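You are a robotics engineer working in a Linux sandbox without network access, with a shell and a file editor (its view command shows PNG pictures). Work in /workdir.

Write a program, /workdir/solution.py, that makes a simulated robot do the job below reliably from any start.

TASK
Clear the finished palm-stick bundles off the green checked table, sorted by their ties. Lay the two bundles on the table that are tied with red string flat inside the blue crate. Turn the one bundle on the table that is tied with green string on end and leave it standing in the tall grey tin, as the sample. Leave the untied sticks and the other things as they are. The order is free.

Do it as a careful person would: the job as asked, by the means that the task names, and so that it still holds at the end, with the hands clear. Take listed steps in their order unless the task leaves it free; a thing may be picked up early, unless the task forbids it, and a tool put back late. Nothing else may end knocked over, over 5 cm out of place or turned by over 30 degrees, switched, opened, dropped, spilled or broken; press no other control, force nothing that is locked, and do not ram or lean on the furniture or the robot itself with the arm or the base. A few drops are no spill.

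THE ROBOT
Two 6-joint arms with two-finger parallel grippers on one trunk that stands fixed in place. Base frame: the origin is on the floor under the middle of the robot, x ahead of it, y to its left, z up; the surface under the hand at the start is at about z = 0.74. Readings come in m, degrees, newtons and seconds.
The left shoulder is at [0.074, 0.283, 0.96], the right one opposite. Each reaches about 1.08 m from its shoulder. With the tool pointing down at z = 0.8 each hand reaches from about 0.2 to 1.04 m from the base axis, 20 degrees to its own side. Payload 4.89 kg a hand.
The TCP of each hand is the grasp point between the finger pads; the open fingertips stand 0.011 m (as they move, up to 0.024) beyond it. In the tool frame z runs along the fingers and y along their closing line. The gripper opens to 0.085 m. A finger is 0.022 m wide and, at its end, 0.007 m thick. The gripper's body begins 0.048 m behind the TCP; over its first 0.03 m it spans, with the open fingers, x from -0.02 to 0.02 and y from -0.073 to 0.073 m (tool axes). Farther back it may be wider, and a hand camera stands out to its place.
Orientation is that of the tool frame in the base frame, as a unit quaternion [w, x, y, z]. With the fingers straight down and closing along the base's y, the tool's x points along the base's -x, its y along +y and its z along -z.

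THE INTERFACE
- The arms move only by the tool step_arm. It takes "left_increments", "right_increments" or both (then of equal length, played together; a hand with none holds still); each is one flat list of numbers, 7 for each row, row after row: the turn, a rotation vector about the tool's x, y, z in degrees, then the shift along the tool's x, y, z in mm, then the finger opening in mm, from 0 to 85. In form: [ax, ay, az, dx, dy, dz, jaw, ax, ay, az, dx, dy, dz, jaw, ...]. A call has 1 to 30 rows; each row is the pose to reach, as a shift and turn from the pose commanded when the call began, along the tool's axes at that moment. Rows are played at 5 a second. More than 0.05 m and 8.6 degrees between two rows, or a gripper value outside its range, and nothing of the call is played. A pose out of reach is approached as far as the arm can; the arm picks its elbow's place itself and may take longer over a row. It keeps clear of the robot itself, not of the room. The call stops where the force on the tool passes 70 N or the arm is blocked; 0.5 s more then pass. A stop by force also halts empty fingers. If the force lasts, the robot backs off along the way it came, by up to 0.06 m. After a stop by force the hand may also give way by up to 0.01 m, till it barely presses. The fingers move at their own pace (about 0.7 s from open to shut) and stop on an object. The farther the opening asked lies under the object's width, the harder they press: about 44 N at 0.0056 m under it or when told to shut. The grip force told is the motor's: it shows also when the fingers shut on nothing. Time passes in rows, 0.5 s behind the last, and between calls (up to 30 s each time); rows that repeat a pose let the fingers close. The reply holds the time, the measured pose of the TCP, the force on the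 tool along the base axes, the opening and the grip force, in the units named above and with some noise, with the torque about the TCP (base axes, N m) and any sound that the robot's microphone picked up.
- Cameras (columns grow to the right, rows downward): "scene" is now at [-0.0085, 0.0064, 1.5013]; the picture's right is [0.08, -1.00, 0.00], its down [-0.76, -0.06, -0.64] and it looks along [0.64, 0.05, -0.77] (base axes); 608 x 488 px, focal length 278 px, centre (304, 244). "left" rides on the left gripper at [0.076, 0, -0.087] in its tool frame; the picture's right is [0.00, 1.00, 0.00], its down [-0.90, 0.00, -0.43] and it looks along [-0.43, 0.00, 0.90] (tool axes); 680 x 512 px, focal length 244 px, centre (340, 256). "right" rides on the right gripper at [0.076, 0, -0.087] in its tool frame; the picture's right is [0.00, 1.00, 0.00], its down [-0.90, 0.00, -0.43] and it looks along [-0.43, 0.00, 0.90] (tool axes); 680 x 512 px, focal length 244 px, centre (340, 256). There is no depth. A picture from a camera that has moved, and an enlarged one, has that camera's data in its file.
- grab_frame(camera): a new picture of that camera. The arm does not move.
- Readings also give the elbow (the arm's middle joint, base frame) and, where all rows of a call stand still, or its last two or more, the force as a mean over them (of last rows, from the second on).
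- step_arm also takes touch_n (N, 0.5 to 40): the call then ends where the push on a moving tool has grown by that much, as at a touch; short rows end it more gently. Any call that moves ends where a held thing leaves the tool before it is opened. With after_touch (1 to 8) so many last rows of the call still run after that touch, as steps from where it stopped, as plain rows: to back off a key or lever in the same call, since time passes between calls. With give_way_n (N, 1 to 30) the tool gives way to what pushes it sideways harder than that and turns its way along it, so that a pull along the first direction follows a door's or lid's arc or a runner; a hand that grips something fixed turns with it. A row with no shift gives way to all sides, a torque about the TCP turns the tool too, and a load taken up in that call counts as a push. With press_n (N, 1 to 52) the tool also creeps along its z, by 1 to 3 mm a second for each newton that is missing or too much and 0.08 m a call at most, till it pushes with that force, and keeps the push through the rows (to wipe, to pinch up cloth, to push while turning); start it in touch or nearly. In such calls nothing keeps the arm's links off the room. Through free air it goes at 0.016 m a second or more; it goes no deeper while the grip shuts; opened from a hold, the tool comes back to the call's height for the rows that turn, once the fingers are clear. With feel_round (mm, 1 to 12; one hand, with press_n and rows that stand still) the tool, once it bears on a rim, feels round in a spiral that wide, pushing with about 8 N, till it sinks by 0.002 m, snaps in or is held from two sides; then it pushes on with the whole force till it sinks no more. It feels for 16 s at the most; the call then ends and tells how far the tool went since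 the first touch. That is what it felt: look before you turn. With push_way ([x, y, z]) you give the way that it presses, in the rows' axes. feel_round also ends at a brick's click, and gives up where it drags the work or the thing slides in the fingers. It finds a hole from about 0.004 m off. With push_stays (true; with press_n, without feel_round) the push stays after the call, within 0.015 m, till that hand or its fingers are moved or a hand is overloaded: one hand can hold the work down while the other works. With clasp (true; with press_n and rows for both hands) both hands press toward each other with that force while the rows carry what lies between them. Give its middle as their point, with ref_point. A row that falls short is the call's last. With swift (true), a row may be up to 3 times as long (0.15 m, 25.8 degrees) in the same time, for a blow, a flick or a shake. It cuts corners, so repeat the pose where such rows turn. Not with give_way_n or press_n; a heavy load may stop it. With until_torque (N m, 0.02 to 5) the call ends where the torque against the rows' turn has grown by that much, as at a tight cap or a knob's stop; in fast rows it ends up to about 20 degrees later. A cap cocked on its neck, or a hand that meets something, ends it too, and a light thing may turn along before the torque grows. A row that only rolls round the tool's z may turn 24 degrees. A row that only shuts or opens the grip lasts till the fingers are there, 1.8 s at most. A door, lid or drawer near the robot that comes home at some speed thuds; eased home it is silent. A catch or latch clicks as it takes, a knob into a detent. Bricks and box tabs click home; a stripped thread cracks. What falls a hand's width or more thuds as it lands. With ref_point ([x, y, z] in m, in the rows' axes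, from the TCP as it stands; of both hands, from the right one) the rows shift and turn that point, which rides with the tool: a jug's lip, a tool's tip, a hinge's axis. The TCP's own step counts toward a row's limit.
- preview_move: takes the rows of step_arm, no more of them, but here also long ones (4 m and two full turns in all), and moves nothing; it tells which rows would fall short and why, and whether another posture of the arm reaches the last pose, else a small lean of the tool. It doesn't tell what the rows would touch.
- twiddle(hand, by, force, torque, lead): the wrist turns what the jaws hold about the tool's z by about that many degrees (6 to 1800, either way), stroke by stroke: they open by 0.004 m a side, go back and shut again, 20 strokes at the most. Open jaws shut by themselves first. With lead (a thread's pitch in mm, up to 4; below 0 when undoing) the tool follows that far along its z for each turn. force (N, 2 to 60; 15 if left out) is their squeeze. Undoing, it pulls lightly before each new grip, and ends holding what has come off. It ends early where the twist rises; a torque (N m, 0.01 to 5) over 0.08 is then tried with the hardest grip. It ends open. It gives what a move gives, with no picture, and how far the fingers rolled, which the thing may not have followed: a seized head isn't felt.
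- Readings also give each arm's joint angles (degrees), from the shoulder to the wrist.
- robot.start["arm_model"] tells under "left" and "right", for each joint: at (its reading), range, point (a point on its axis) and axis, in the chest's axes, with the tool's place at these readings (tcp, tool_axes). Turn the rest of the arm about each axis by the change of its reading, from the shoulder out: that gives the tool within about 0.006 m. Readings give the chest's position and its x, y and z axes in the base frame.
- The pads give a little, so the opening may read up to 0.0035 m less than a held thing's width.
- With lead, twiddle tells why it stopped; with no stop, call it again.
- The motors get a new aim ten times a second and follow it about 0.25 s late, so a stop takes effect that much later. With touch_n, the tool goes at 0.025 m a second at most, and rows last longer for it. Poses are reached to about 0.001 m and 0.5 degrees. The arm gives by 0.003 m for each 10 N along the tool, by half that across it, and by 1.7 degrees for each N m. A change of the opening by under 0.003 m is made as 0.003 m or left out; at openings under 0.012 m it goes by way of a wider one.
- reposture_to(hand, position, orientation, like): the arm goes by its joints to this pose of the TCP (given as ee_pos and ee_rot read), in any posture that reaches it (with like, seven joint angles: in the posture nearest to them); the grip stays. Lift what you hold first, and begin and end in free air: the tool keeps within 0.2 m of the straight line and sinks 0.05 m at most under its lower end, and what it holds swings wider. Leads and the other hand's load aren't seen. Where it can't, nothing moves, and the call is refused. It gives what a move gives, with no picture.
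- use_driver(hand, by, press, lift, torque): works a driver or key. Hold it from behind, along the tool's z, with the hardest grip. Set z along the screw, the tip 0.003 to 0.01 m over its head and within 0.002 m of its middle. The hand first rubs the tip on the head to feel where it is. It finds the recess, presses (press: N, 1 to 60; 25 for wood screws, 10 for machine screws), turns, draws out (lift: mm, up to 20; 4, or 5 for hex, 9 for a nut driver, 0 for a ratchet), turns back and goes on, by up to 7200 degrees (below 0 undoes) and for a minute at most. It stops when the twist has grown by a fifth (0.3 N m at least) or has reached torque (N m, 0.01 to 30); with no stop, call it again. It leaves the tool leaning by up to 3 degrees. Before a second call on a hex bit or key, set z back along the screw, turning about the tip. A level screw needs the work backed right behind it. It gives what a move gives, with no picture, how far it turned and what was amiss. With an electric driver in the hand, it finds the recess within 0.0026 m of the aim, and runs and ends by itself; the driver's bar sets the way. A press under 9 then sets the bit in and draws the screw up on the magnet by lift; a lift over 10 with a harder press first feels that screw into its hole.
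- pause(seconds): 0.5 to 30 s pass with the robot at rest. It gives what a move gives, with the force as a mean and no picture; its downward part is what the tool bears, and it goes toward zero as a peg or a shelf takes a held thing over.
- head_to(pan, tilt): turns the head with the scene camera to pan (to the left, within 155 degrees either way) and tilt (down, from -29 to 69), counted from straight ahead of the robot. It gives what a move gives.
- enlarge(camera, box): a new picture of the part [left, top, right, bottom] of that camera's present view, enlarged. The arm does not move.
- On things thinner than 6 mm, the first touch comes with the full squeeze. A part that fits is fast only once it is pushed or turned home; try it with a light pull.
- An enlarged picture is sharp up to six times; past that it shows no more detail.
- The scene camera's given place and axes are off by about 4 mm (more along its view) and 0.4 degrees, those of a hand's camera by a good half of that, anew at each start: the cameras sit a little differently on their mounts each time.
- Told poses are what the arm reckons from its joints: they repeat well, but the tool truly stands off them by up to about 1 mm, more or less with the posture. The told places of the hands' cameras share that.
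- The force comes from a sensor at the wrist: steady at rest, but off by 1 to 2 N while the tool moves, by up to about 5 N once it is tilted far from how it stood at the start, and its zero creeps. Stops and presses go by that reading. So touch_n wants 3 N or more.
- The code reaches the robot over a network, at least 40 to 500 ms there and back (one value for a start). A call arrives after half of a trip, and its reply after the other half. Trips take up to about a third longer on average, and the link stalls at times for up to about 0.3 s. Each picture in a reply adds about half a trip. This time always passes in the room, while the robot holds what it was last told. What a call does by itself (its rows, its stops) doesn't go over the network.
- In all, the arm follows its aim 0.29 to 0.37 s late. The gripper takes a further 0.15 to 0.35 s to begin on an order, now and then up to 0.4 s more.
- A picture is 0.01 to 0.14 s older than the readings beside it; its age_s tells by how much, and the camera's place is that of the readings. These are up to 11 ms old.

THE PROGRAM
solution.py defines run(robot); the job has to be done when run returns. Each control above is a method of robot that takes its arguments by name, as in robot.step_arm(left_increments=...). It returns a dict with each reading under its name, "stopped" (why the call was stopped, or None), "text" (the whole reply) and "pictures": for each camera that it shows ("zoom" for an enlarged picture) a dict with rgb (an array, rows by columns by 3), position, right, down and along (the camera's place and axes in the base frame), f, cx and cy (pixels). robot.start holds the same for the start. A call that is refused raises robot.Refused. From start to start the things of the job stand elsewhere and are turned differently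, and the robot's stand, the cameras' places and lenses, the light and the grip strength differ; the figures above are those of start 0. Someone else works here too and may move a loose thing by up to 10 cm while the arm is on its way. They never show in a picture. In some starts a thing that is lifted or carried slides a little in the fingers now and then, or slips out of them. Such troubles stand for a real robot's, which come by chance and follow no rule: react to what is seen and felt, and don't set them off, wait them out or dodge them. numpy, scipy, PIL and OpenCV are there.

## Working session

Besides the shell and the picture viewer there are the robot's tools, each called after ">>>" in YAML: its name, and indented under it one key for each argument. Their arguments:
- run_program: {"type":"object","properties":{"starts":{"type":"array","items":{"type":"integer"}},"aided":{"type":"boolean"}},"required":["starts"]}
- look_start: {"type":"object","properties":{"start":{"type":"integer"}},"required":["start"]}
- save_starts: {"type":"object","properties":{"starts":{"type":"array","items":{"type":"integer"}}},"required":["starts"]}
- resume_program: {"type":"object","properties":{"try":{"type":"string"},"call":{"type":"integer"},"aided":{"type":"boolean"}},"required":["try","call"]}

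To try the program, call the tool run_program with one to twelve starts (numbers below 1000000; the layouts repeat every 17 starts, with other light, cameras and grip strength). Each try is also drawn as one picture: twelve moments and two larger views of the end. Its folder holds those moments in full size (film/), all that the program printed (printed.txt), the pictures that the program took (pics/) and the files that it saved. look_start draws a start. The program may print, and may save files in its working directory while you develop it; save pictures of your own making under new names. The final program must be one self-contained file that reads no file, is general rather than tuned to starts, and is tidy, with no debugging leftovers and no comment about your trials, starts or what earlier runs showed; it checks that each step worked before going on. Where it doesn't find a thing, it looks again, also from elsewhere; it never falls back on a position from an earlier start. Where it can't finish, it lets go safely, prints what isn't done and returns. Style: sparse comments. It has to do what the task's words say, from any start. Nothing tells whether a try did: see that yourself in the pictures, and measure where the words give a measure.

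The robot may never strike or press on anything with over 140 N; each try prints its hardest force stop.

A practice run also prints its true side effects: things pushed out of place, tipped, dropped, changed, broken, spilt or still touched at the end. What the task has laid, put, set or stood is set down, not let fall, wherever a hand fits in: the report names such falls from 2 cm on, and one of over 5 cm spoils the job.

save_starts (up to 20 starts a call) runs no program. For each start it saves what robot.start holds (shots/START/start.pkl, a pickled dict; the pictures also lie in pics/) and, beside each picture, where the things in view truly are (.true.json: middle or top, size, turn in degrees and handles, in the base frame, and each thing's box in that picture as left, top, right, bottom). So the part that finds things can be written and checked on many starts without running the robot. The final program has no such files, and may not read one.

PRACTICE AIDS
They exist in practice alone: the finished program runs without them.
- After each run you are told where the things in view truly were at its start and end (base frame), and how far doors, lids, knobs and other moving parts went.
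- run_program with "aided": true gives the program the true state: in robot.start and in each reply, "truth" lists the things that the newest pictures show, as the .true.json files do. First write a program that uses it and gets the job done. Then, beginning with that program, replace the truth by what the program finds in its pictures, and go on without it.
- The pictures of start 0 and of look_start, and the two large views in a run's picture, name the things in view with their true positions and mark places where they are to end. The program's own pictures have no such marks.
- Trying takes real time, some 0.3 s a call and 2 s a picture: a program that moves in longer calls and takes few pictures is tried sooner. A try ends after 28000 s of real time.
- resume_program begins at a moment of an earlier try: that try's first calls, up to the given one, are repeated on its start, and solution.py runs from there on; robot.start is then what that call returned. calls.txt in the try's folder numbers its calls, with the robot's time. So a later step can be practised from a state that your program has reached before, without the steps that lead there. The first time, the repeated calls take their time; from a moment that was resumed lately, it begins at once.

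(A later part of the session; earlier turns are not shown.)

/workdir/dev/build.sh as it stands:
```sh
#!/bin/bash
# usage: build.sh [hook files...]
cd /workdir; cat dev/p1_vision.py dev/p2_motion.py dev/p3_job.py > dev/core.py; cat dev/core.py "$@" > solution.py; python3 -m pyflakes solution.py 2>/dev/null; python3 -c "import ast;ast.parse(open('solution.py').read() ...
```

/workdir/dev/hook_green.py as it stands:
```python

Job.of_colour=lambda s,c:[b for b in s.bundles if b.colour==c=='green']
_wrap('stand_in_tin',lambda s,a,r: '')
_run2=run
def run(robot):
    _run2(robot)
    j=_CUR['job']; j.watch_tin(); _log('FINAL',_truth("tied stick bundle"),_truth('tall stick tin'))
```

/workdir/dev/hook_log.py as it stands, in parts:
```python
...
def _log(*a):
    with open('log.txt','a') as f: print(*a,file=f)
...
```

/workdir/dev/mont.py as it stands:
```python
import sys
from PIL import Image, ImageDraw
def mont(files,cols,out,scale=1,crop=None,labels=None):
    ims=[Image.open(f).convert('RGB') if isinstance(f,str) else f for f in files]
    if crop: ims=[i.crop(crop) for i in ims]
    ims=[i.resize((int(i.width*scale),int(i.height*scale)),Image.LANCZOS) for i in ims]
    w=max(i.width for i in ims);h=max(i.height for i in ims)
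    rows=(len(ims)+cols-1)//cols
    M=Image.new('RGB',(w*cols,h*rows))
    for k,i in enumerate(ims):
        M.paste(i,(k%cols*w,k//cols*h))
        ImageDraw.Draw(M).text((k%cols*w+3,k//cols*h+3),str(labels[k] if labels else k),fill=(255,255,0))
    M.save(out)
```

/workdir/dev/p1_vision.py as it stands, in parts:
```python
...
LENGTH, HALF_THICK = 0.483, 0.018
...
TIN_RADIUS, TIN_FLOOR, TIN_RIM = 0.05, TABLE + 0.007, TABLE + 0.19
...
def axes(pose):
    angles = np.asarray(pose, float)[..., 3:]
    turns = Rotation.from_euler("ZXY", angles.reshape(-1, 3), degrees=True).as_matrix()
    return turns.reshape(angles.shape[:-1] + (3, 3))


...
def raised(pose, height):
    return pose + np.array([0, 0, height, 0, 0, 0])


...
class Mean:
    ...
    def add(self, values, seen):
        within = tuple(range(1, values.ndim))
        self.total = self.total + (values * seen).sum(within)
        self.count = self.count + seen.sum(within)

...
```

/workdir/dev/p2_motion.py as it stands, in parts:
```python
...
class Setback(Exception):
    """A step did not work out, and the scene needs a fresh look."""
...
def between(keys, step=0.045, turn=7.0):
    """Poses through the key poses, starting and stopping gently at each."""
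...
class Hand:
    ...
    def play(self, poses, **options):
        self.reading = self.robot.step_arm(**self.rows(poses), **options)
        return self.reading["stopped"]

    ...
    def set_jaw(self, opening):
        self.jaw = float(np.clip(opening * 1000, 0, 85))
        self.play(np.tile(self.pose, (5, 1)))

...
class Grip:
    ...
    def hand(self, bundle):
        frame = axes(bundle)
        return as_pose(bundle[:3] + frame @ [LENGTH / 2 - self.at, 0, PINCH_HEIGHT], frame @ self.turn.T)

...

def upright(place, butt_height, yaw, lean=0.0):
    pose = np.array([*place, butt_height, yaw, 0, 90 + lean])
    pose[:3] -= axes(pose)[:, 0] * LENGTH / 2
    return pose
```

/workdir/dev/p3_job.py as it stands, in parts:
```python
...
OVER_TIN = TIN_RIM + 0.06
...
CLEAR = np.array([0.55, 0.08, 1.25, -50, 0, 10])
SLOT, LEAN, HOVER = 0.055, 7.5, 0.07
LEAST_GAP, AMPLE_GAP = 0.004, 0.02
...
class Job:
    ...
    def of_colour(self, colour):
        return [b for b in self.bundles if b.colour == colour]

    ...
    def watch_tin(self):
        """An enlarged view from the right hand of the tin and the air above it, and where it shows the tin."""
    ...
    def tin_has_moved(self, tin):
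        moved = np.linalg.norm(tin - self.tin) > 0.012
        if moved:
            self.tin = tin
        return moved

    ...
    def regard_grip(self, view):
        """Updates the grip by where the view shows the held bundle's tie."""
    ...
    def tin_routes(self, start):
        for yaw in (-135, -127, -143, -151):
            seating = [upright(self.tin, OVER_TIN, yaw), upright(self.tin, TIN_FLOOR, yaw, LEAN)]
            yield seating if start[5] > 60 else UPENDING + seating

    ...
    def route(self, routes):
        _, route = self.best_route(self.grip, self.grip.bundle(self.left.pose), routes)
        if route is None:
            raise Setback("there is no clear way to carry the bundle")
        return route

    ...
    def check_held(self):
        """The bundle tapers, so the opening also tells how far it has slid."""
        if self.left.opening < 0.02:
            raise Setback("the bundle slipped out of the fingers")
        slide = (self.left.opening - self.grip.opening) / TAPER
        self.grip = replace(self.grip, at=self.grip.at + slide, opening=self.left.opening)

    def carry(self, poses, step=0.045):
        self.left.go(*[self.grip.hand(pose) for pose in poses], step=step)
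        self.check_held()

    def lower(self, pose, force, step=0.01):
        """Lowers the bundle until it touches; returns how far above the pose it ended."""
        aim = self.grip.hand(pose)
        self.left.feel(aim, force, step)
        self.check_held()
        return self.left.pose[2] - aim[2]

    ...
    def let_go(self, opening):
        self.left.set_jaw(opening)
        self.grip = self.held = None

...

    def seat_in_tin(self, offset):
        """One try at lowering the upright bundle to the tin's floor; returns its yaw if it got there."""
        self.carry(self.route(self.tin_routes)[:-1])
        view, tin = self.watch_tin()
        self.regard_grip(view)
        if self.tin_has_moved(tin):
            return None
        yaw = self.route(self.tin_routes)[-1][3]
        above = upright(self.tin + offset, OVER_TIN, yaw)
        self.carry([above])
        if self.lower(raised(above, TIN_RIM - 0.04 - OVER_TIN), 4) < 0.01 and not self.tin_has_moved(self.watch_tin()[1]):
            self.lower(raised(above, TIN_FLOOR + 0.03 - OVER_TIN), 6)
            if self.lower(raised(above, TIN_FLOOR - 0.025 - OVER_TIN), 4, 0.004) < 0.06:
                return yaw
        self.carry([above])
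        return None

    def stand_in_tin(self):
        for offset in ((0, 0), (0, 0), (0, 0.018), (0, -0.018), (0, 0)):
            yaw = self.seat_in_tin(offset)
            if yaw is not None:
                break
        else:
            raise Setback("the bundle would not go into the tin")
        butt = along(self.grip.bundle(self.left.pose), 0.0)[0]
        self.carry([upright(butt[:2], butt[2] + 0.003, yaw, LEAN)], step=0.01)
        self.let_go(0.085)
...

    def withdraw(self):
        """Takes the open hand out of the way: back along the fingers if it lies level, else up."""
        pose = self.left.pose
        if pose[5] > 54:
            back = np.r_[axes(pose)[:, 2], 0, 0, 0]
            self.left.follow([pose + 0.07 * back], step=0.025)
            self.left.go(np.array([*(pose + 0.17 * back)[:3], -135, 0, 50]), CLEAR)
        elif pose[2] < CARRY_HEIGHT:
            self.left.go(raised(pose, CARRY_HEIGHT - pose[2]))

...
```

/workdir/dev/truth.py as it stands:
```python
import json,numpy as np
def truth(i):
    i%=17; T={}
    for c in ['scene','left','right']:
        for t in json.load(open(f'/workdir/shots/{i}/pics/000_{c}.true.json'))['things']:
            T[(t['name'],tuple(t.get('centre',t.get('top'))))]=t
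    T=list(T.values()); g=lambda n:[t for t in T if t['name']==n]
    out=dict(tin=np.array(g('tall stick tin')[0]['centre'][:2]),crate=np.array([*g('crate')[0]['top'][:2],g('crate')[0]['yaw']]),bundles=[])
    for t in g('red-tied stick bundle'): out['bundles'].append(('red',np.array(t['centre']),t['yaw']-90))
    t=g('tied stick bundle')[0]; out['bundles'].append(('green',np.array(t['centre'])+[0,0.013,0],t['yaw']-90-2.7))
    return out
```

>>> run_program:
  starts: [211,212,214,215,216,220,105,106]
  aided: true

```text
start 211: the program ran to its end; ended at 113 s after 51 calls; force stops 0; side effects: none; picture: runs/014_start211/film.png
truly, at the start (base frame, m): red-tied stick bundle middle [0.906, 0.18, 0.758], turned 90.0 degrees; crate top [0.48, -0.04, 0.752], turned 90.0 degrees; red-tied stick bundle middle [0.906, 0.31, 0.758], turned 90.0 degrees; tied stick bundle middle [0.924, 0.025, 0.759], turned 99.0 degrees; tall stick tin middle [0.902, 0.473, 0.836], turned 16.0 degrees; bundle crate middle [0.48, -0.04, 0.8], turned 90.0 degrees; green raffia roll middle [0.635, 0.455, 0.78], turned 90.0 degrees
truly, at the end (base frame, m): red-tied stick bundle middle [0.906, 0.18, 0.758], turned 90.0 degrees; crate top [0.48, -0.04, 0.752], turned 90.0 degrees; red-tied stick bundle middle [0.906, 0.31, 0.758], turned 90.0 degrees; tied stick bundle middle [0.853, 0.456, 0.979], turned -55.0 degrees; tall stick tin middle [0.901, 0.474, 0.836], turned 17.0 degrees
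Not done: 2 red-tied bundle(s) not flat in the crate

start 212: the program ran to its end; ended at 99 s after 52 calls; force stops 0; side effects: none; picture: runs/014_start212/film.png
truly, at the start (base frame, m): red-tied stick bundle middle [0.856, 0.23, 0.758], turned 90.0 degrees; crate top [0.43, 0.01, 0.752], turned 90.0 degrees; red-tied stick bundle middle [0.856, 0.36, 0.758], turned 90.0 degrees; tied stick bundle middle [0.874, 0.075, 0.759], turned 99.0 degrees; tall stick tin middle [0.748, 0.497, 0.835], turned 59.0 degrees; bundle crate middle [0.43, 0.01, 0.8], turned 90.0 degrees
truly, at the end (base frame, m): red-tied stick bundle middle [0.856, 0.23, 0.758], turned 90.0 degrees; crate top [0.43, 0.01, 0.752], turned 90.0 degrees; red-tied stick bundle middle [0.856, 0.36, 0.758], turned 90.0 degrees; tied stick bundle middle [0.712, 0.475, 0.985], turned -40.0 degrees; tall stick tin middle [0.748, 0.497, 0.835], turned 59.0 degrees
Not done: 2 red-tied bundle(s) not flat in the crate

start 214: the program ran to its end; ended at 99 s after 51 calls; force stops 0; side effects: none; picture: runs/014_start214/film.png
truly, at the start (base frame, m): red-tied stick bundle middle [0.806, 0.18, 0.758], turned 90.0 degrees; crate top [0.38, -0.04, 0.752], turned 90.0 degrees; red-tied stick bundle middle [0.806, 0.31, 0.758], turned 90.0 degrees; tied stick bundle middle [0.824, 0.025, 0.759], turned 99.0 degrees; tall stick tin middle [0.947, 0.425, 0.835], turned 93.0 degrees; green raffia roll middle [0.535, 0.455, 0.78], turned 90.0 degrees
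truly, at the end (base frame, m): red-tied stick bundle middle [0.806, 0.18, 0.758], turned 90.0 degrees; crate top [0.38, -0.04, 0.752], turned 90.0 degrees; red-tied stick bundle middle [0.806, 0.31, 0.758], turned 90.0 degrees; tied stick bundle middle [0.907, 0.407, 0.984], turned -45.0 degrees; tall stick tin middle [0.947, 0.425, 0.835], turned 93.0 degrees
Not done: 2 red-tied bundle(s) not flat in the crate

start 215: the program ran to its end; ended at 103 s after 50 calls; force stops 0; side effects: none; picture: runs/014_start215/film.png
truly, at the start (base frame, m): red-tied stick bundle middle [0.856, 0.23, 0.758], turned 90.0 degrees; crate top [0.43, 0.01, 0.752], turned 90.0 degrees; red-tied stick bundle middle [0.856, 0.36, 0.758], turned 90.0 degrees; tied stick bundle middle [0.874, 0.076, 0.759], turned 99.0 degrees; tall stick tin middle [0.748, 0.507, 0.835], turned -31.0 degrees; bundle crate middle [0.43, 0.01, 0.8], turned 90.0 degrees
truly, at the end (base frame, m): red-tied stick bundle middle [0.856, 0.23, 0.758], turned 90.0 degrees; crate top [0.43, 0.01, 0.752], turned 90.0 degrees; red-tied stick bundle middle [0.856, 0.36, 0.758], turned 90.0 degrees; tied stick bundle middle [0.705, 0.493, 0.984], turned -47.0 degrees; tall stick tin middle [0.748, 0.507, 0.835], turned -31.0 degrees
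Not done: 2 red-tied bundle(s) not flat in the crate

start 216: the program ran to its end; ended at 101 s after 51 calls; force stops 0; side effects: none; picture: runs/014_start216/film.png
truly, at the start (base frame, m): red-tied stick bundle middle [0.906, 0.23, 0.758], turned 90.0 degrees; crate top [0.48, 0.01, 0.752], turned 90.0 degrees; red-tied stick bundle middle [0.849, 0.389, 0.758], turned 91.0 degrees; tied stick bundle middle [0.924, 0.075, 0.759], turned 99.0 degrees; tall stick tin middle [0.93, 0.513, 0.836], turned -174.0 degrees; bundle crate middle [0.48, 0.01, 0.8], turned 90.0 degrees
truly, at the end (base frame, m): red-tied stick bundle middle [0.906, 0.23, 0.758], turned 90.0 degrees; crate top [0.48, 0.01, 0.752], turned 90.0 degrees; red-tied stick bundle middle [0.849, 0.389, 0.758], turned 91.0 degrees; tied stick bundle middle [0.887, 0.497, 0.987], turned -48.0 degrees; tall stick tin middle [0.929, 0.513, 0.836], turned -174.0 degrees
Not done: 2 red-tied bundle(s) not flat in the crate

start 220: the program ran to its end; ended at 100 s after 50 calls; force stops 0; side effects: none; picture: runs/014_start220/film.png
truly, at the start (base frame, m): red-tied stick bundle middle [0.806, 0.18, 0.758], turned 90.0 degrees; crate top [0.38, -0.04, 0.752], turned 90.0 degrees; red-tied stick bundle middle [0.806, 0.31, 0.758], turned 90.0 degrees; tied stick bundle middle [0.824, 0.025, 0.759], turned 99.0 degrees; tall stick tin middle [0.71, 0.443, 0.835], turned -73.0 degrees; bundle crate middle [0.38, -0.04, 0.8], turned 90.0 degrees; green raffia roll middle [0.535, 0.455, 0.78], turned 90.0 degrees
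truly, at the end (base frame, m): red-tied stick bundle middle [0.806, 0.18, 0.758], turned 90.0 degrees; crate top [0.38, -0.04, 0.752], turned 90.0 degrees; red-tied stick bundle middle [0.806, 0.31, 0.758], turned 90.0 degrees; tied stick bundle middle [0.669, 0.426, 0.985], turned -48.0 degrees; tall stick tin middle [0.71, 0.443, 0.835], turned -73.0 degrees
Not done: 2 red-tied bundle(s) not flat in the crate

start 105: the program ran to its end; ended at 107 s after 50 calls; force stops 0; side effects: none; picture: runs/014_start105/film.png
truly, at the start (base frame, m): red-tied stick bundle middle [0.856, 0.18, 0.758], turned 90.0 degrees; crate top [0.43, -0.04, 0.752], turned 90.0 degrees; red-tied stick bundle middle [0.856, 0.31, 0.758], turned 90.0 degrees; tied stick bundle middle [0.874, 0.025, 0.759], turned 99.0 degrees; tall stick tin middle [0.878, 0.475, 0.836], turned -102.0 degrees; green raffia roll middle [0.585, 0.455, 0.78], turned 90.0 degrees; bundle crate middle [0.43, -0.04, 0.8], turned 90.0 degrees
truly, at the end (base frame, m): red-tied stick bundle middle [0.856, 0.18, 0.758], turned 90.0 degrees; crate top [0.43, -0.04, 0.752], turned 90.0 degrees; red-tied stick bundle middle [0.856, 0.31, 0.758], turned 90.0 degrees; tied stick bundle middle [0.828, 0.462, 0.98], turned -59.0 degrees; tall stick tin middle [0.877, 0.475, 0.836], turned -102.0 degrees
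Not done: 2 red-tied bundle(s) not flat in the crate

start 106: the program ran to its end; ended at 104 s after 50 calls; force stops 0; side effects: none; picture: runs/014_start106/film.png
truly, at the start (base frame, m): red-tied stick bundle middle [0.856, 0.18, 0.758], turned 90.0 degrees; crate top [0.43, -0.04, 0.752], turned 90.0 degrees; red-tied stick bundle middle [0.856, 0.31, 0.758], turned 90.0 degrees; tied stick bundle middle [0.874, 0.025, 0.759], turned 99.0 degrees; tall stick tin middle [0.718, 0.475, 0.836], turned 98.0 degrees; bundle crate middle [0.43, -0.04, 0.8], turned 90.0 degrees
truly, at the end (base frame, m): red-tied stick bundle middle [0.856, 0.18, 0.758], turned 90.0 degrees; crate top [0.43, -0.04, 0.752], turned 90.0 degrees; red-tied stick bundle middle [0.856, 0.31, 0.758], turned 90.0 degrees; tied stick bundle middle [0.668, 0.47, 0.98], turned -69.0 degrees; tall stick tin middle [0.717, 0.475, 0.836], turned 98.0 degrees
Not done: 2 red-tied bundle(s) not flat in the crate
```

```bash
cd /workdir && grep -H "FINAL\|SETBACK\|STOP" runs/014*/log.txt | cut -c1-200
```

```text
runs/014_start105/log.txt:FINAL [([0.828, 0.462, 0.98], -59.0, 109)] [([0.877, 0.475, 0.836], -102.0, 1)]
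runs/014_start106/log.txt:FINAL [([0.668, 0.47, 0.98], -69.0, 108)] [([0.717, 0.475, 0.836], 98.0, 1)]
runs/014_start211/log.txt:FINAL [([0.853, 0.456, 0.979], -55.0, 109)] [([0.901, 0.474, 0.836], 17.0, 1)]
runs/014_start212/log.txt:FINAL [([0.712, 0.475, 0.985], -40.0, 99)] [([0.748, 0.497, 0.835], 59.0, 0)]
runs/014_start214/log.txt:FINAL [([0.907, 0.407, 0.984], -45.0, 101)] [([0.947, 0.425, 0.835], 93.0, 0)]
runs/014_start215/log.txt:FINAL [([0.705, 0.493, 0.984], -47.0, 101)] [([0.748, 0.507, 0.835], -31.0, 0)]
runs/014_start216/log.txt:FINAL [([0.887, 0.497, 0.987], -48.0, 99)] [([0.929, 0.513, 0.836], -174.0, 1)]
runs/014_start220/log.txt:FINAL [([0.669, 0.426, 0.985], -48.0, 101)] [([0.71, 0.443, 0.835], -73.0, 0)]
```

```bash
cd /workdir && python3 - <<'E'
s=open('dev/p2_motion.py').read()
s=s.replace('''def upright(place, butt_height, yaw, lean=0.0):
    pose = np.array([*place, butt_height, yaw, 0, 90 + lean])
    pose[:3] -= axes(pose)[:, 0] * LENGTH / 2
    return pose
''','''def upright(place, butt_height, yaw, lean=0.0):
    pose = np.array([*place, butt_height, yaw, 0, 90 + lean])
    pose[:3] -= axes(pose)[:, 0] * LENGTH / 2
    return pose


def seated(tin, yaw):
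    """A bundle on the tin's floor with its flat side against the rim, so steep that the butt won't skid."""
    towards_hand = np.array([np.cos(np.radians(yaw)), np.sin(np.radians(yaw))])
    return upright(tin + 0.012 * towards_hand, TIN_FLOOR, yaw, 6.0)
''')
open('dev/p2_motion.py','w').write(s)
s=open('dev/p3_job.py').read()
s=s.replace("SLOT, LEAN, HOVER = 0.055, 7.5, 0.07","SLOT, HOVER = 0.055, 0.07")
s=s.replace("upright(self.tin, TIN_FLOOR, yaw, LEAN)]","seated(self.tin, yaw)]")
old=s[s.index("    def seat_in_tin"):s.index("    def withdraw")]
new='''    def seat_in_tin(self, offset):
        """One try at lowering the upright bundle to the tin's floor; returns whether it got there."""
        self.carry(self.route(self.tin_routes)[:-1])
        view, tin = self.watch_tin()
        self.regard_grip(view)
        if self.tin_has_moved(tin):
            return False
        place, yaw = self.tin + offset, self.route(self.tin_routes)[-1][3]
        self.carry([upright(place, OVER_TIN, yaw)])
        if self.lower(upright(place, TIN_RIM - 0.04, yaw), 4) < 0.01 and not self.tin_has_moved(self.watch_tin()[1]):
            self.lower(upright(place, TIN_FLOOR + 0.05, yaw), 6)
            self.lower(raised(seated(place, yaw), 0.025), 6)
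            if self.lower(raised(seated(place, yaw), -0.025), 4, 0.004) < 0.045:
                return True
            self.carry([upright(place, TIN_FLOOR + 0.07, yaw)], step=0.02)
        self.carry([upright(place, OVER_TIN, yaw)])
        return False

    def stand_in_tin(self):
        if not any(self.seat_in_tin(offset) for offset in ((0, 0), (0, 0), (0, 0.018), (0, -0.018), (0, 0))):
            raise Setback("the bundle would not go into the tin")
        self.let_go(0.085)
        self.standing = True
        self.withdraw()

'''
s=s.replace(old,new)
open('dev/p3_job.py','w').write(s)
E
dev/build.sh dev/hook_log.py dev/hook_green.py
```

```text
(no output)
```

>>> run_program:
  starts: [211,212,214,105,106,104]
  aided: true

```text
start 211: the program ran to its end; ended at 113 s after 51 calls; force stops 0; side effects: none; picture: runs/015_start211/film.png
truly, at the start (base frame, m): red-tied stick bundle middle [0.906, 0.18, 0.758], turned 90.0 degrees; crate top [0.48, -0.04, 0.752], turned 90.0 degrees; red-tied stick bundle middle [0.906, 0.31, 0.758], turned 90.0 degrees; tied stick bundle middle [0.924, 0.025, 0.759], turned 99.0 degrees; tall stick tin middle [0.902, 0.473, 0.836], turned 16.0 degrees; bundle crate middle [0.48, -0.04, 0.8], turned 90.0 degrees; green raffia roll middle [0.635, 0.455, 0.78], turned 90.0 degrees
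truly, at the end (base frame, m): red-tied stick bundle middle [0.906, 0.18, 0.758], turned 90.0 degrees; crate top [0.48, -0.04, 0.752], turned 90.0 degrees; red-tied stick bundle middle [0.906, 0.31, 0.758], turned 90.0 degrees; tied stick bundle middle [0.882, 0.467, 0.986], turned -45.0 degrees; tall stick tin middle [0.902, 0.473, 0.836], turned 16.0 degrees
Not done: 2 red-tied bundle(s) not flat in the crate

start 212: the program ran to its end; ended at 97 s after 50 calls; force stops 0; side effects: none; picture: runs/015_start212/film.png
truly, at the start (base frame, m): red-tied stick bundle middle [0.856, 0.23, 0.758], turned 90.0 degrees; crate top [0.43, 0.01, 0.752], turned 90.0 degrees; red-tied stick bundle middle [0.856, 0.36, 0.758], turned 90.0 degrees; tied stick bundle middle [0.874, 0.075, 0.759], turned 99.0 degrees; tall stick tin middle [0.748, 0.497, 0.835], turned 59.0 degrees; bundle crate middle [0.43, 0.01, 0.8], turned 90.0 degrees
truly, at the end (base frame, m): red-tied stick bundle middle [0.856, 0.23, 0.758], turned 90.0 degrees; crate top [0.43, 0.01, 0.752], turned 90.0 degrees; red-tied stick bundle middle [0.856, 0.36, 0.758], turned 90.0 degrees; tied stick bundle middle [0.717, 0.535, 0.981], turned -102.0 degrees; tall stick tin middle [0.748, 0.497, 0.835], turned 59.0 degrees
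Not done: 2 red-tied bundle(s) not flat in the crate

start 214: the program ran to its end; ended at 98 s after 51 calls; force stops 0; side effects: none; picture: runs/015_start214/film.png
truly, at the start (base frame, m): red-tied stick bundle middle [0.806, 0.18, 0.758], turned 90.0 degrees; crate top [0.38, -0.04, 0.752], turned 90.0 degrees; red-tied stick bundle middle [0.806, 0.31, 0.758], turned 90.0 degrees; tied stick bundle middle [0.824, 0.025, 0.759], turned 99.0 degrees; tall stick tin middle [0.947, 0.425, 0.835], turned 93.0 degrees; green raffia roll middle [0.535, 0.455, 0.78], turned 90.0 degrees
truly, at the end (base frame, m): red-tied stick bundle middle [0.806, 0.18, 0.758], turned 90.0 degrees; crate top [0.38, -0.04, 0.752], turned 90.0 degrees; red-tied stick bundle middle [0.806, 0.31, 0.758], turned 90.0 degrees; tied stick bundle middle [0.897, 0.414, 0.982], turned -60.0 degrees; tall stick tin middle [0.947, 0.425, 0.835], turned 93.0 degrees
Not done: 2 red-tied bundle(s) not flat in the crate

start 105: the program ran to its end; ended at 109 s after 50 calls; force stops 0; side effects: none; picture: runs/015_start105/film.png
truly, at the start (base frame, m): red-tied stick bundle middle [0.856, 0.18, 0.758], turned 90.0 degrees; crate top [0.43, -0.04, 0.752], turned 90.0 degrees; red-tied stick bundle middle [0.856, 0.31, 0.758], turned 90.0 degrees; tied stick bundle middle [0.874, 0.025, 0.759], turned 99.0 degrees; tall stick tin middle [0.878, 0.475, 0.836], turned -102.0 degrees; green raffia roll middle [0.585, 0.455, 0.78], turned 90.0 degrees; bundle crate middle [0.43, -0.04, 0.8], turned 90.0 degrees
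truly, at the end (base frame, m): red-tied stick bundle middle [0.856, 0.18, 0.758], turned 90.0 degrees; crate top [0.43, -0.04, 0.752], turned 90.0 degrees; red-tied stick bundle middle [0.856, 0.31, 0.758], turned 90.0 degrees; tied stick bundle middle [0.861, 0.452, 0.987], turned -45.0 degrees; tall stick tin middle [0.878, 0.475, 0.836], turned -102.0 degrees
Not done: 2 red-tied bundle(s) not flat in the crate

start 106: the program ran to its end; ended at 103 s after 50 calls; force stops 0; side effects: none; picture: runs/015_start106/film.png
truly, at the start (base frame, m): red-tied stick bundle middle [0.856, 0.18, 0.758], turned 90.0 degrees; crate top [0.43, -0.04, 0.752], turned 90.0 degrees; red-tied stick bundle middle [0.856, 0.31, 0.758], turned 90.0 degrees; tied stick bundle middle [0.874, 0.025, 0.759], turned 99.0 degrees; tall stick tin middle [0.718, 0.475, 0.836], turned 98.0 degrees; bundle crate middle [0.43, -0.04, 0.8], turned 90.0 degrees
truly, at the end (base frame, m): red-tied stick bundle middle [0.856, 0.18, 0.758], turned 90.0 degrees; crate top [0.43, -0.04, 0.752], turned 90.0 degrees; red-tied stick bundle middle [0.856, 0.31, 0.758], turned 90.0 degrees; tied stick bundle middle [0.684, 0.508, 0.982], turned -102.0 degrees; tall stick tin middle [0.718, 0.475, 0.836], turned 98.0 degrees
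Not done: 2 red-tied bundle(s) not flat in the crate

start 104: the program ran to its end; ended at 103 s after 50 calls; force stops 0; side effects: none; picture: runs/015_start104/film.png
truly, at the start (base frame, m): red-tied stick bundle middle [0.806, 0.18, 0.758], turned 90.0 degrees; crate top [0.38, -0.04, 0.752], turned 90.0 degrees; red-tied stick bundle middle [0.806, 0.31, 0.758], turned 90.0 degrees; tied stick bundle middle [0.824, 0.025, 0.759], turned 99.0 degrees; tall stick tin middle [0.798, 0.477, 0.836], turned 72.0 degrees; bundle crate middle [0.38, -0.04, 0.8], turned 90.0 degrees
truly, at the end (base frame, m): red-tied stick bundle middle [0.806, 0.18, 0.758], turned 90.0 degrees; crate top [0.38, -0.04, 0.752], turned 90.0 degrees; red-tied stick bundle middle [0.806, 0.31, 0.758], turned 90.0 degrees; tied stick bundle middle [0.754, 0.489, 0.987], turned -85.0 degrees; tall stick tin middle [0.798, 0.477, 0.836], turned 72.0 degrees
Not done: 2 red-tied bundle(s) not flat in the crate
```

```bash
cd /workdir && grep -H "FINAL\|SETBACK\|STOP" runs/015*/log.txt | cut -c1-200; for f in runs/015*/log.txt; do grep -h lower $f | awk '{printf "%s ",$6}'; echo; done
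```

```text
runs/015_start104/log.txt:FINAL [([0.754, 0.489, 0.987], -85.0, 100)] [([0.798, 0.477, 0.836], 72.0, 1)]
runs/015_start105/log.txt:FINAL [([0.861, 0.452, 0.987], -45.0, 94)] [([0.878, 0.475, 0.836], -102.0, 1)]
runs/015_start106/log.txt:FINAL [([0.684, 0.508, 0.982], -102.0, 102)] [([0.718, 0.475, 0.836], 98.0, 1)]
runs/015_start211/log.txt:FINAL [([0.882, 0.467, 0.986], -45.0, 91)] [([0.902, 0.473, 0.836], 16.0, 1)]
runs/015_start212/log.txt:FINAL [([0.717, 0.535, 0.981], -102.0, 102)] [([0.748, 0.497, 0.835], 59.0, 0)]
runs/015_start214/log.txt:FINAL [([0.897, 0.414, 0.982], -60.0, 108)] [([0.947, 0.425, 0.835], 93.0, 0)]
0.0007 0.0003 -0.0001 0.0250 
0.0003 0.0000 -0.0007 0.0145 
0.0002 -0.0006 -0.0000 0.0164 
0.0001 0.0001 -0.0005 0.0127 
0.0003 0.0000 -0.0002 0.0255 
0.0002 -0.0002 -0.0001 0.0290 
```

```bash
cd /workdir && sed -i 's/return upright(tin + 0.012 \* towards_hand, TIN_FLOOR, yaw, 6.0)/return upright(tin + 0.007 * towards_hand, TIN_FLOOR, yaw, 7.0)/' dev/p2_motion.py
cat > dev/hook_trouble.py <<'E'

import os as _os, re as _re, sys as _sys
_PLAN=eval(open('/workdir/dev/troubles.txt').read()) if False else TROUBLES
_ST={'k':None,'done':set(),'n':0,'picks':0}
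def _tr(kind):
    return [t for t in _PLAN.get(_ST['k'],[]) if t[0]==kind and t not in _ST['done']]
_carry=Job.carry
def _carry2(s,poses,step=0.045):
    if s.held is not _ST.get('held'): _ST['held']=s.held; _ST['n']=0; _ST['picks']+=1
    n=_ST['n']; _ST['n']+=1
    for t in _tr('drop'):
        if t[1]==_ST['picks'] and t[2]==n:
            _ST['done'].add(t)
            path=between([s.left.pose,*[s.grip.hand(p) for p in poses]],step); path=path[:max(1,int(len(path)*t[3]))]
            for part in np.array_split(path,-(-len(path)//28)): s.left.play(part)
            _log('   DROP at',s.left.pose); s.left.set_jaw(0.085); s.left.set_jaw(0); s.check_held()
    for t in _tr('tilt'):
        if t[1]==_ST['picks'] and n==1:
            _ST['done'].add(t); s.grip=replace(s.grip,turn=s.grip.turn@axes([0,0,0,0,0,t[2]])); _log('   TILT',t)
    _carry(s,poses,step)
Job.carry=_carry2
_surv=Job.survey
def _surv2(s):
    _surv(s); _ST['surveys']=_ST.get('surveys',0)+1
    for t in _tr('move'):
        if t[1]==_ST['surveys']:
            _ST['done'].add(t); _log('   MOVE',t)
            if t[2]=='crate': s.crate=s.crate+t[3]
            elif t[2]=='tin': s.tin=s.tin+t[3]
            else:
                for b in s.of_colour(t[2]): b.pose=b.pose+np.array([*t[3][:2],0,t[3][2],0,0])
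Job.survey=_surv2
_run3=run
def run(robot):
    tin=[t for t in robot.start['truth'] if t['name']=='tall stick tin'][0]['centre']
    key=min(_KEYS,key=lambda k:np.hypot(*(np.array(_KEYS[k])-tin[:2]))); _ST['k']=key; _log('LAYOUT',key,_PLAN.get(key))
    _run3(robot)
E
python3 - <<'E'
import sys; sys.path.insert(0,'/workdir/dev')
from truth import truth
K={i:tuple(float(x) for x in truth(i)['tin'][:2]) for i in range(17)}
s=open('/workdir/dev/hook_trouble.py').read()
s=s.replace("_PLAN=eval(open('/workdir/dev/troubles.txt').read()) if False else TROUBLES","_KEYS="+repr(K))
open('/workdir/dev/hook_trouble.py','w').write(s); print(K)
E
cat > dev/tr1.py <<'E'

_PLAN={0:[('drop',1,0,1.0),('move',3,'crate',(0.07,0.06,5))],
 1:[('drop',1,1,0.45)],
 2:[('drop',2,1,0.65)],
 3:[('drop',2,1,1.0),('move',4,'tin',(-0.06,-0.07))],
 4:[('drop',3,1,0.2)],
 5:[('drop',3,1,0.5)],
 6:[('move',1,'red',(0.07,0.0,0)),('move',3,'green',(0.0,0.06,8))],
 7:[('tilt',1,9),('tilt',2,-9),('tilt',3,8)]}
E
dev/build.sh dev/hook_log.py dev/hook_trouble.py dev/tr1.py
```

```text
{0: (0.937, 0.486), 1: (0.816, 0.451), 2: (0.798, 0.477), 3: (0.878, 0.475), 4: (0.718, 0.475), 5: (0.788, 0.444), 6: (0.847, 0.478), 7: (0.902, 0.473), 8: (0.748, 0.497), 9: (0.985, 0.457), 10: (0.947, 0.425), 11: (0.748, 0.507), 12: (0.93, 0.513), 13: (0.998, 0.46), 14: (0.723, 0.437), 15: (0.967, 0.436), 16: (0.71, 0.443)}
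```

>>> run_program:
  starts: [0,1,2,3,4,5,6,7]
  aided: true

```text
start 0: the program ran to its end; ended at 301 s after 145 calls; force stops 0; side effects: none; picture: runs/016_start0/film.png
truly, at the start (base frame, m): red-tied stick bundle middle [0.856, 0.23, 0.758], turned 90.0 degrees; crate top [0.43, 0.01, 0.752], turned 90.0 degrees; red-tied stick bundle middle [0.856, 0.36, 0.758], turned 90.0 degrees; tied stick bundle middle [0.874, 0.075, 0.759], turned 99.0 degrees; tall stick tin middle [0.937, 0.486, 0.835], turned -107.0 degrees; bundle crate middle [0.43, 0.01, 0.8], turned 90.0 degrees
truly, at the end (base frame, m): red-tied stick bundle middle [0.373, 0.012, 0.77], turned 0.0 degrees; crate top [0.43, 0.01, 0.752], turned 90.0 degrees; red-tied stick bundle middle [0.478, 0.02, 0.77], turned 180.0 degrees; tied stick bundle middle [0.888, 0.493, 0.981], turned -80.0 degrees; tall stick tin middle [0.937, 0.486, 0.835], turned -107.0 degrees
Setback: the bundle slipped out of the fingers
Done: red ties in the crate, green tie in the tin.

start 1: the program ran to its end; ended at 263 s after 138 calls; force stops 0; side effects: stick was pushed out of place; stick was pushed out of place; stick was pushed out of place; picture: runs/016_start1/film.png
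truly, at the start (base frame, m): red-tied stick bundle middle [0.906, 0.18, 0.758], turned 90.0 degrees; crate top [0.48, -0.04, 0.752], turned 90.0 degrees; red-tied stick bundle middle [0.906, 0.31, 0.758], turned 90.0 degrees; tied stick bundle middle [0.924, 0.025, 0.759], turned 99.0 degrees; tall stick tin middle [0.816, 0.451, 0.835], turned -23.0 degrees; green raffia roll middle [0.635, 0.455, 0.78], turned 90.0 degrees
truly, at the end (base frame, m): red-tied stick bundle middle [0.536, -0.042, 0.77], turned -2.0 degrees; crate top [0.48, -0.04, 0.752], turned 90.0 degrees; red-tied stick bundle middle [0.425, -0.045, 0.77], turned 1.0 degrees; tied stick bundle middle [0.777, 0.434, 0.989], turned -48.0 degrees; tall stick tin middle [0.816, 0.451, 0.835], turned -22.0 degrees
Setback: the bundle slipped out of the fingers
Done: red ties in the crate, green tie in the tin.

start 2: the program ran to its end; ended at 273 s after 135 calls; force stops 0; side effects: stick was pushed out of place; picture: runs/016_start2/film.png
truly, at the start (base frame, m): red-tied stick bundle middle [0.806, 0.18, 0.758], turned 90.0 degrees; crate top [0.38, -0.04, 0.752], turned 90.0 degrees; red-tied stick bundle middle [0.806, 0.31, 0.758], turned 90.0 degrees; tied stick bundle middle [0.824, 0.025, 0.759], turned 99.0 degrees; tall stick tin middle [0.798, 0.477, 0.836], turned 72.0 degrees; green raffia roll middle [0.535, 0.455, 0.78], turned 90.0 degrees; bundle crate middle [0.38, -0.04, 0.8], turned 90.0 degrees
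truly, at the end (base frame, m): red-tied stick bundle middle [0.325, -0.042, 0.77], turned 179.0 degrees; crate top [0.38, -0.04, 0.752], turned 90.0 degrees; red-tied stick bundle middle [0.435, -0.039, 0.765], turned 0.0 degrees; tied stick bundle middle [0.755, 0.468, 0.985], turned -59.0 degrees; tall stick tin middle [0.798, 0.477, 0.836], turned 72.0 degrees
Setback: the bundle slipped out of the fingers
Done: red ties in the crate, green tie in the tin.

start 3: the program ran to its end; ended at 257 s after 136 calls; force stops 0; side effects: bundle was dropped, not set down; red-tied stick bundle was let fall 14 cm into its place; picture: runs/016_start3/film.png
truly, at the start (base frame, m): red-tied stick bundle middle [0.856, 0.18, 0.758], turned 90.0 degrees; crate top [0.43, -0.04, 0.752], turned 90.0 degrees; red-tied stick bundle middle [0.856, 0.31, 0.758], turned 90.0 degrees; tied stick bundle middle [0.874, 0.025, 0.759], turned 99.0 degrees; tall stick tin middle [0.878, 0.475, 0.836], turned -102.0 degrees; bundle crate middle [0.43, -0.04, 0.8], turned 90.0 degrees; green raffia roll middle [0.585, 0.455, 0.78], turned 90.0 degrees
truly, at the end (base frame, m): red-tied stick bundle middle [0.377, -0.04, 0.77], turned 0.0 degrees; crate top [0.43, -0.04, 0.752], turned 90.0 degrees; red-tied stick bundle middle [0.486, -0.041, 0.77], turned 0.0 degrees; tied stick bundle middle [0.837, 0.498, 0.982], turned -68.0 degrees; tall stick tin middle [0.878, 0.475, 0.836], turned -102.0 degrees
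Setback: the bundle slipped out of the fingers
Done: red ties in the crate, green tie in the tin.

start 4: the program ran to its end; ended at 284 s after 140 calls; force stops 0; side effects: none; picture: runs/016_start4/film.png
truly, at the start (base frame, m): red-tied stick bundle middle [0.856, 0.18, 0.758], turned 90.0 degrees; crate top [0.43, -0.04, 0.752], turned 90.0 degrees; red-tied stick bundle middle [0.856, 0.31, 0.758], turned 90.0 degrees; tied stick bundle middle [0.874, 0.025, 0.759], turned 99.0 degrees; tall stick tin middle [0.718, 0.475, 0.836], turned 98.0 degrees; bundle crate middle [0.43, -0.04, 0.8], turned 90.0 degrees; green raffia roll middle [0.585, 0.455, 0.78], turned 90.0 degrees
truly, at the end (base frame, m): red-tied stick bundle middle [0.481, -0.043, 0.77], turned -1.0 degrees; crate top [0.43, -0.04, 0.752], turned 90.0 degrees; red-tied stick bundle middle [0.372, -0.044, 0.77], turned 0.0 degrees; tied stick bundle middle [0.679, 0.462, 0.986], turned -53.0 degrees; tall stick tin middle [0.718, 0.475, 0.836], turned 98.0 degrees
Setback: the bundle slipped out of the fingers
Done: red ties in the crate, green tie in the tin.

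start 5: the program ran to its end; ended at 189 s after 113 calls; force stops 0; side effects: bundle was dropped, not set down; picture: runs/016_start5/film.png
truly, at the start (base frame, m): red-tied stick bundle middle [0.906, 0.18, 0.758], turned 90.0 degrees; crate top [0.468, 0.044, 0.752], turned -90.0 degrees; red-tied stick bundle middle [0.906, 0.31, 0.758], turned 90.0 degrees; tied stick bundle middle [0.924, 0.026, 0.759], turned 99.0 degrees; tall stick tin middle [0.788, 0.444, 0.835], turned -161.0 degrees
truly, at the end (base frame, m): red-tied stick bundle middle [0.418, 0.055, 0.77], turned 0.0 degrees; crate top [0.467, 0.044, 0.752], turned -90.0 degrees; red-tied stick bundle middle [0.526, 0.034, 0.77], turned -180.0 degrees; tied stick bundle middle [0.698, 0.219, 0.753], turned 176.0 degrees; tall stick tin middle [0.796, 0.448, 0.835], turned -158.0 degrees
Setback: the bundle slipped out of the fingers
Not done: the green-tied bundle not standing in the tin

start 6: the program ran to its end; ended at 284 s after 128 calls; force stops 0; side effects: none; picture: runs/016_start6/film.png
truly, at the start (base frame, m): red-tied stick bundle middle [0.856, 0.18, 0.758], turned 90.0 degrees; crate top [0.43, -0.04, 0.752], turned 90.0 degrees; red-tied stick bundle middle [0.784, 0.324, 0.758], turned 93.0 degrees; tied stick bundle middle [0.874, 0.025, 0.759], turned 99.0 degrees; tall stick tin middle [0.847, 0.478, 0.836], turned 8.0 degrees; bundle crate middle [0.43, -0.04, 0.8], turned 90.0 degrees
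truly, at the end (base frame, m): red-tied stick bundle middle [0.376, -0.036, 0.77], turned 0.0 degrees; crate top [0.43, -0.04, 0.752], turned 90.0 degrees; red-tied stick bundle middle [0.487, -0.036, 0.77], turned -180.0 degrees; tied stick bundle middle [0.804, 0.479, 0.985], turned -74.0 degrees; tall stick tin middle [0.847, 0.478, 0.836], turned 8.0 degrees
Setback: the fingers did not close on the bundle's middle
Done: red ties in the crate, green tie in the tin.

start 7: the program ran to its end; ended at 204 s after 106 calls; force stops 0; side effects: none; picture: runs/016_start7/film.png
truly, at the start (base frame, m): red-tied stick bundle middle [0.906, 0.18, 0.758], turned 90.0 degrees; crate top [0.48, -0.04, 0.752], turned 90.0 degrees; red-tied stick bundle middle [0.906, 0.31, 0.758], turned 90.0 degrees; tied stick bundle middle [0.924, 0.025, 0.759], turned 99.0 degrees; tall stick tin middle [0.902, 0.473, 0.836], turned 16.0 degrees
truly, at the end (base frame, m): red-tied stick bundle middle [0.426, -0.033, 0.77], turned 0.0 degrees; crate top [0.48, -0.04, 0.752], turned 90.0 degrees; red-tied stick bundle middle [0.536, -0.034, 0.77], turned 0.0 degrees; tied stick bundle middle [0.885, 0.456, 0.987], turned -49.0 degrees; tall stick tin middle [0.902, 0.468, 0.836], turned 13.0 degrees
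Done: red ties in the crate, green tie in the tin.
```

```bash
cd /workdir && show(){ grep -v "tie miss" runs/016_start$1/log.txt | sed 's/ c[0-9]* p[0-9]* cpu[0-9.]*//; s/ z [0-9.]* op.*//; s/wall.*standing//; s/ seen.*//; s/  */ /g' | cut -c1-230; }; echo == 1; show 1 | sed -n 4,11p; echo == 2; show 2 | sed -n 11,22p; echo == 3; show 3 | sed -n 11,24p; echo == 5; show 5 | tail -9; echo == 6; show 6 | grep -v "lower\|crate_has"; echo == 7; show 7 | grep "lower\|TILT\|regard"; echo == 0; show 0 | grep "DROP\|survey\|MOVE\|crate_has"| cut -c1-200
```

```text
== 1
[43s] pick opening 0.0515 expected 0.0523
 DROP at [ 0.718 0.09 0.929 34.884 0.184 -14.755]
 SETBACK the bundle slipped out of the fingers
[56s] recover 
[68s] survey crate [ 0.48 -0.043 0.292] tin [0.816 0.449] False red[0.907 0.306 0.758][0.6 0. ]1.25 red[0.795 0.036 0.772][80.1 -2.8]0.92 green[0.929 0.038 0.758][9.5 0. ]1.10
[68s] plan_pick red at 0.207 turn [ 0. 0. 15.] jaw 0.085
[90s] pick opening 0.0472 expected 0.0473
[100s] crate_has_moved False [ 0.48 -0.043 0.292]
== 2
 DROP at [ 0.551 0.072 0.93 -61.12 -0.186 -15.053]
 SETBACK the bundle slipped out of the fingers
[117s] recover 
[130s] survey crate [ 0.38 -0.041 0.102] tin [0.798 0.475] False red[0.729 0.139 0.775][-62.1 -5.2]1.15 red[ 0.325 -0.041 0.77 ][88.7 0. ]1.15 green[0.826 0.038 0.758][9. 0.]1.15
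[130s] plan_pick red at 0.247 turn [ 0. 0. 15.] jaw 0.085
[153s] pick opening 0.0519 expected 0.0523
[162s] crate_has_moved False [ 0.38 -0.041 0.102]
[171s] lower -0.0001
[174s] lower 0.0102
[193s] survey crate [ 0.38 -0.041 0.141] tin [0.799 0.475] False red[ 0.434 -0.041 0.77 ][90. 0.]1.27 red[ 0.326 -0.041 0.77 ][89.8 0. ]1.15 green[0.826 0.039 0.758][8.8 0. ]1.26
[193s] plan_pick green at 0.255 turn [ 0. 0. 22.] jaw 0.085
[216s] pick opening 0.0528 expected 0.0533
== 3
 DROP at [ 0.486 -0.033 0.929 -90. 0. -15.114]
 SETBACK the bundle slipped out of the fingers
[112s] recover 
[125s] survey crate [ 0.431 -0.04 0.105] tin [0.879 0.472] False red[ 0.486 -0.035 0.77 ][-89.4 0. ]1.28 red[ 0.379 -0.043 0.77 ][-91.1 0. ]1.12 green[0.878 0.039 0.758][8.9 0. ]1.27
[125s] plan_pick red at 0.247 turn [ 0. 0. 15.] jaw 0.085
[149s] pick opening 0.0521 expected 0.0523
[150s] crate_has_moved False [ 0.431 -0.04 0.105]
[159s] lower 0.0001
[162s] lower 0.0123
[179s] survey crate [ 0.432 -0.042 0.212] tin [0.878 0.473] False red[ 0.487 -0.04 0.77 ][-89.1 0. ]1.27 red[ 0.379 -0.041 0.77 ][-89.4 0. ]1.11 green[0.878 0.039 0.758][8.8 0. ]1.26
 MOVE ('move', 4, 'tin', (-0.06, -0.07))
[179s] plan_pick green at 0.255 turn [ 0. 0. 22.] jaw 0.085
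[201s] pick opening 0.0528 expected 0.0533
[213s] regard_grip at 0.240 turn [ 0.5 0.2 23.5] est [ 0.818 0.403 1.247 -135.133 0.376 91.413] true [([0.81, 0.414, 1.254], -45.0, 89)]
== 5
[137s] plan_pick green at 0.255 turn [ 0. 0. 22.] jaw 0.085
[160s] pick opening 0.0521 expected 0.0533
 DROP at [ 0.732 0.174 1.08 -90.105 -0.347 19.537]
 SETBACK the bundle slipped out of the fingers
[176s] recover 
[189s] survey crate [ 0.472 0.047 -0.427] tin [0.8 0.448] False red[0.423 0.057 0.77 ][-89.5 0. ]1.22 red[0.53 0.035 0.77 ][89.9 0. ]1.22 green[0.688 0.222 0.758][-93.5 0. ]0.84
[189s] plan_pick None
[189s] plan_pick None
UNDONE ['the green-tied bundle not standing in the tin']
== 6
LAYOUT 6 [('move', 1, 'red', (0.07, 0.0, 0)), ('move', 3, 'green', (0.0, 0.06, 8))]
[23s] survey crate [ 0.431 -0.038 0.076] tin [0.849 0.477] False red[0.784 0.323 0.758][3.8 0. ]1.33 red[0.857 0.18 0.758][0. 0.]1.11 green[0.876 0.04 0.758][9.2 0. ]1.24
 MOVE ('move', 1, 'red', (0.07, 0.0, 0))
[23s] plan_pick red at 0.247 turn [ 0. 0. 15.] jaw 0.085
 SETBACK the fingers did not close on the bundle's middle
[52s] recover 
[69s] survey crate [ 0.431 -0.037 0.004] tin [0.849 0.477] False red[0.784 0.323 0.758][3.7 0. ]1.33 red[0.857 0.173 0.758][-1.6 0. ]1.13 green[0.876 0.041 0.758][9.2 0. ]1.26
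[69s] plan_pick red at 0.247 turn [ 0. 0. 15.] jaw 0.085
[92s] pick opening 0.0516 expected 0.0523
[132s] survey crate [ 0.432 -0.038 0.103] tin [0.849 0.477] False red[0.784 0.323 0.758][3.7 0. ]1.32 red[ 0.377 -0.036 0.77 ][-91. 0.]1.17 green[0.876 0.04 0.758][9.2 0. ]1.25
 MOVE ('move', 3, 'green', (0.0, 0.06, 8))
[132s] plan_pick red at 0.247 turn [ 0. 0. 15.] jaw 0.085
[157s] pick opening 0.052 expected 0.0523
[198s] survey crate [ 0.431 -0.037 0.055] tin [0.849 0.477] False red[ 0.486 -0.036 0.77 ][89.9 0. ]1.28 red[ 0.377 -0.036 0.77 ][-91.4 0. ]1.16 green[0.876 0.041 0.758][9.1 0. ]1.25
[198s] plan_pick green at 0.255 turn [ 0. 0. 22.] jaw 0.085
[222s] pick opening 0.052 expected 0.0533
[236s] regard_grip at 0.236 turn [ 0.5 0.2 23.5] est [ 0.847 0.477 1.246 -134.752 0.231 91.887] true [([0.84, 0.49, 1.25], -45.0, 90)]
[236s] tin_has_moved False [0.849 0.477] bias [-0.004 -0.013]
[244s] tin_has_moved False [0.849 0.477] bias [-0.004 -0.013]
[283s] tin_is_filled True (array([0.848, 0.476]), 0.78)
[283s] survey crate [ 0.432 -0.038 0.105] tin [0.849 0.477] True red[ 0.486 -0.036 0.77 ][89.9 0. ]1.29 red[ 0.377 -0.036 0.77 ][-91. 0.]1.18
UNDONE []
== 7
 TILT ('tilt', 1, 9)
[54s] lower -0.0001
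[56s] lower 0.0139
 TILT ('tilt', 2, -9)
[108s] lower -0.0002
[110s] lower 0.0108
 TILT ('tilt', 3, 8)
[164s] regard_grip at 0.255 turn [-0.9 -0.5 27.5] est [ 0.906 0.476 1.229 -135.271 -0.792 87.196] true [([0.896, 0.485, 1.24], -45.0, 81)]
[171s] lower -0.0001
[176s] lower 0.0001
[179s] lower -0.0003
[182s] lower 0.0153
== 0
[22s] survey crate [0.428 0.014 0.267] tin [0.935 0.493] False red[0.853 0.364 0.758][0.3 0. ]1.35 red[0.856 0.235 0.758][-0.1 0. ]1.12 green[0.875 0.095 0.758][9.1 0. ]1.24
 DROP at [ 0.85 0.23 0.929 0.795 -0.104 -14.931]
[73s] survey crate [0.428 0.014 0.258] tin [0.935 0.493] False red[0.853 0.364 0.758][0.4 0. ]1.35 red[0.855 0.236 0.758][0.3 0. ]1.13 green[0.875 0.095 0.758][9.2 0. ]1.25
[102s] crate_has_moved False [0.428 0.014 0.258]
[135s] survey crate [0.428 0.015 0.239] tin [0.935 0.493] False red[0.853 0.364 0.758][0.2 0. ]1.35 red[0.37 0.016 0.77 ][-89.4 0. ]1.14 green[0.875 0.095 0.758][9.2 0. ]1.23
 MOVE ('move', 3, 'crate', (0.07, 0.06, 5))
[166s] crate_has_moved True [0.395 0.014 0.41 ]
[175s] crate_has_moved True [0.424 0.013 0.221]
[179s] crate_has_moved False [0.424 0.013 0.221]
[214s] survey crate [0.428 0.015 0.31 ] tin [0.935 0.493] False red[0.475 0.025 0.77 ][90.2 0. ]1.31 red[0.37 0.016 0.77 ][-89.3 0. ]1.13 green[0.875 0.095 0.758][9.2 0. ]1.24
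[301s] survey crate [0.428 0.015 0.245] tin [0.935 0.493] True red[0.475 0.025 0.77 ][90.3 0. ]1.31 red[0.37 0.015 0.77 ][-90.3 0. ]1.13
```

```bash
cd /workdir && python3 - <<'E'
import sys,glob; sys.path.insert(0,'dev')
from mont import mont
from PIL import Image
ims=[]
for s in (1,2,5):
    Z=sorted(glob.glob(f'runs/016_start{s}/pics/*zoom.png'))
    k={1:5,2:9,5:-3}[s]
    ims+=[Z[k],Image.open(f'runs/016_start{s}/film.png').crop((694,600,1226,1000)).resize((680,512))]
mont(ims,2,'/tmp/m.png',0.75)
E
```

```text
(no output)
```

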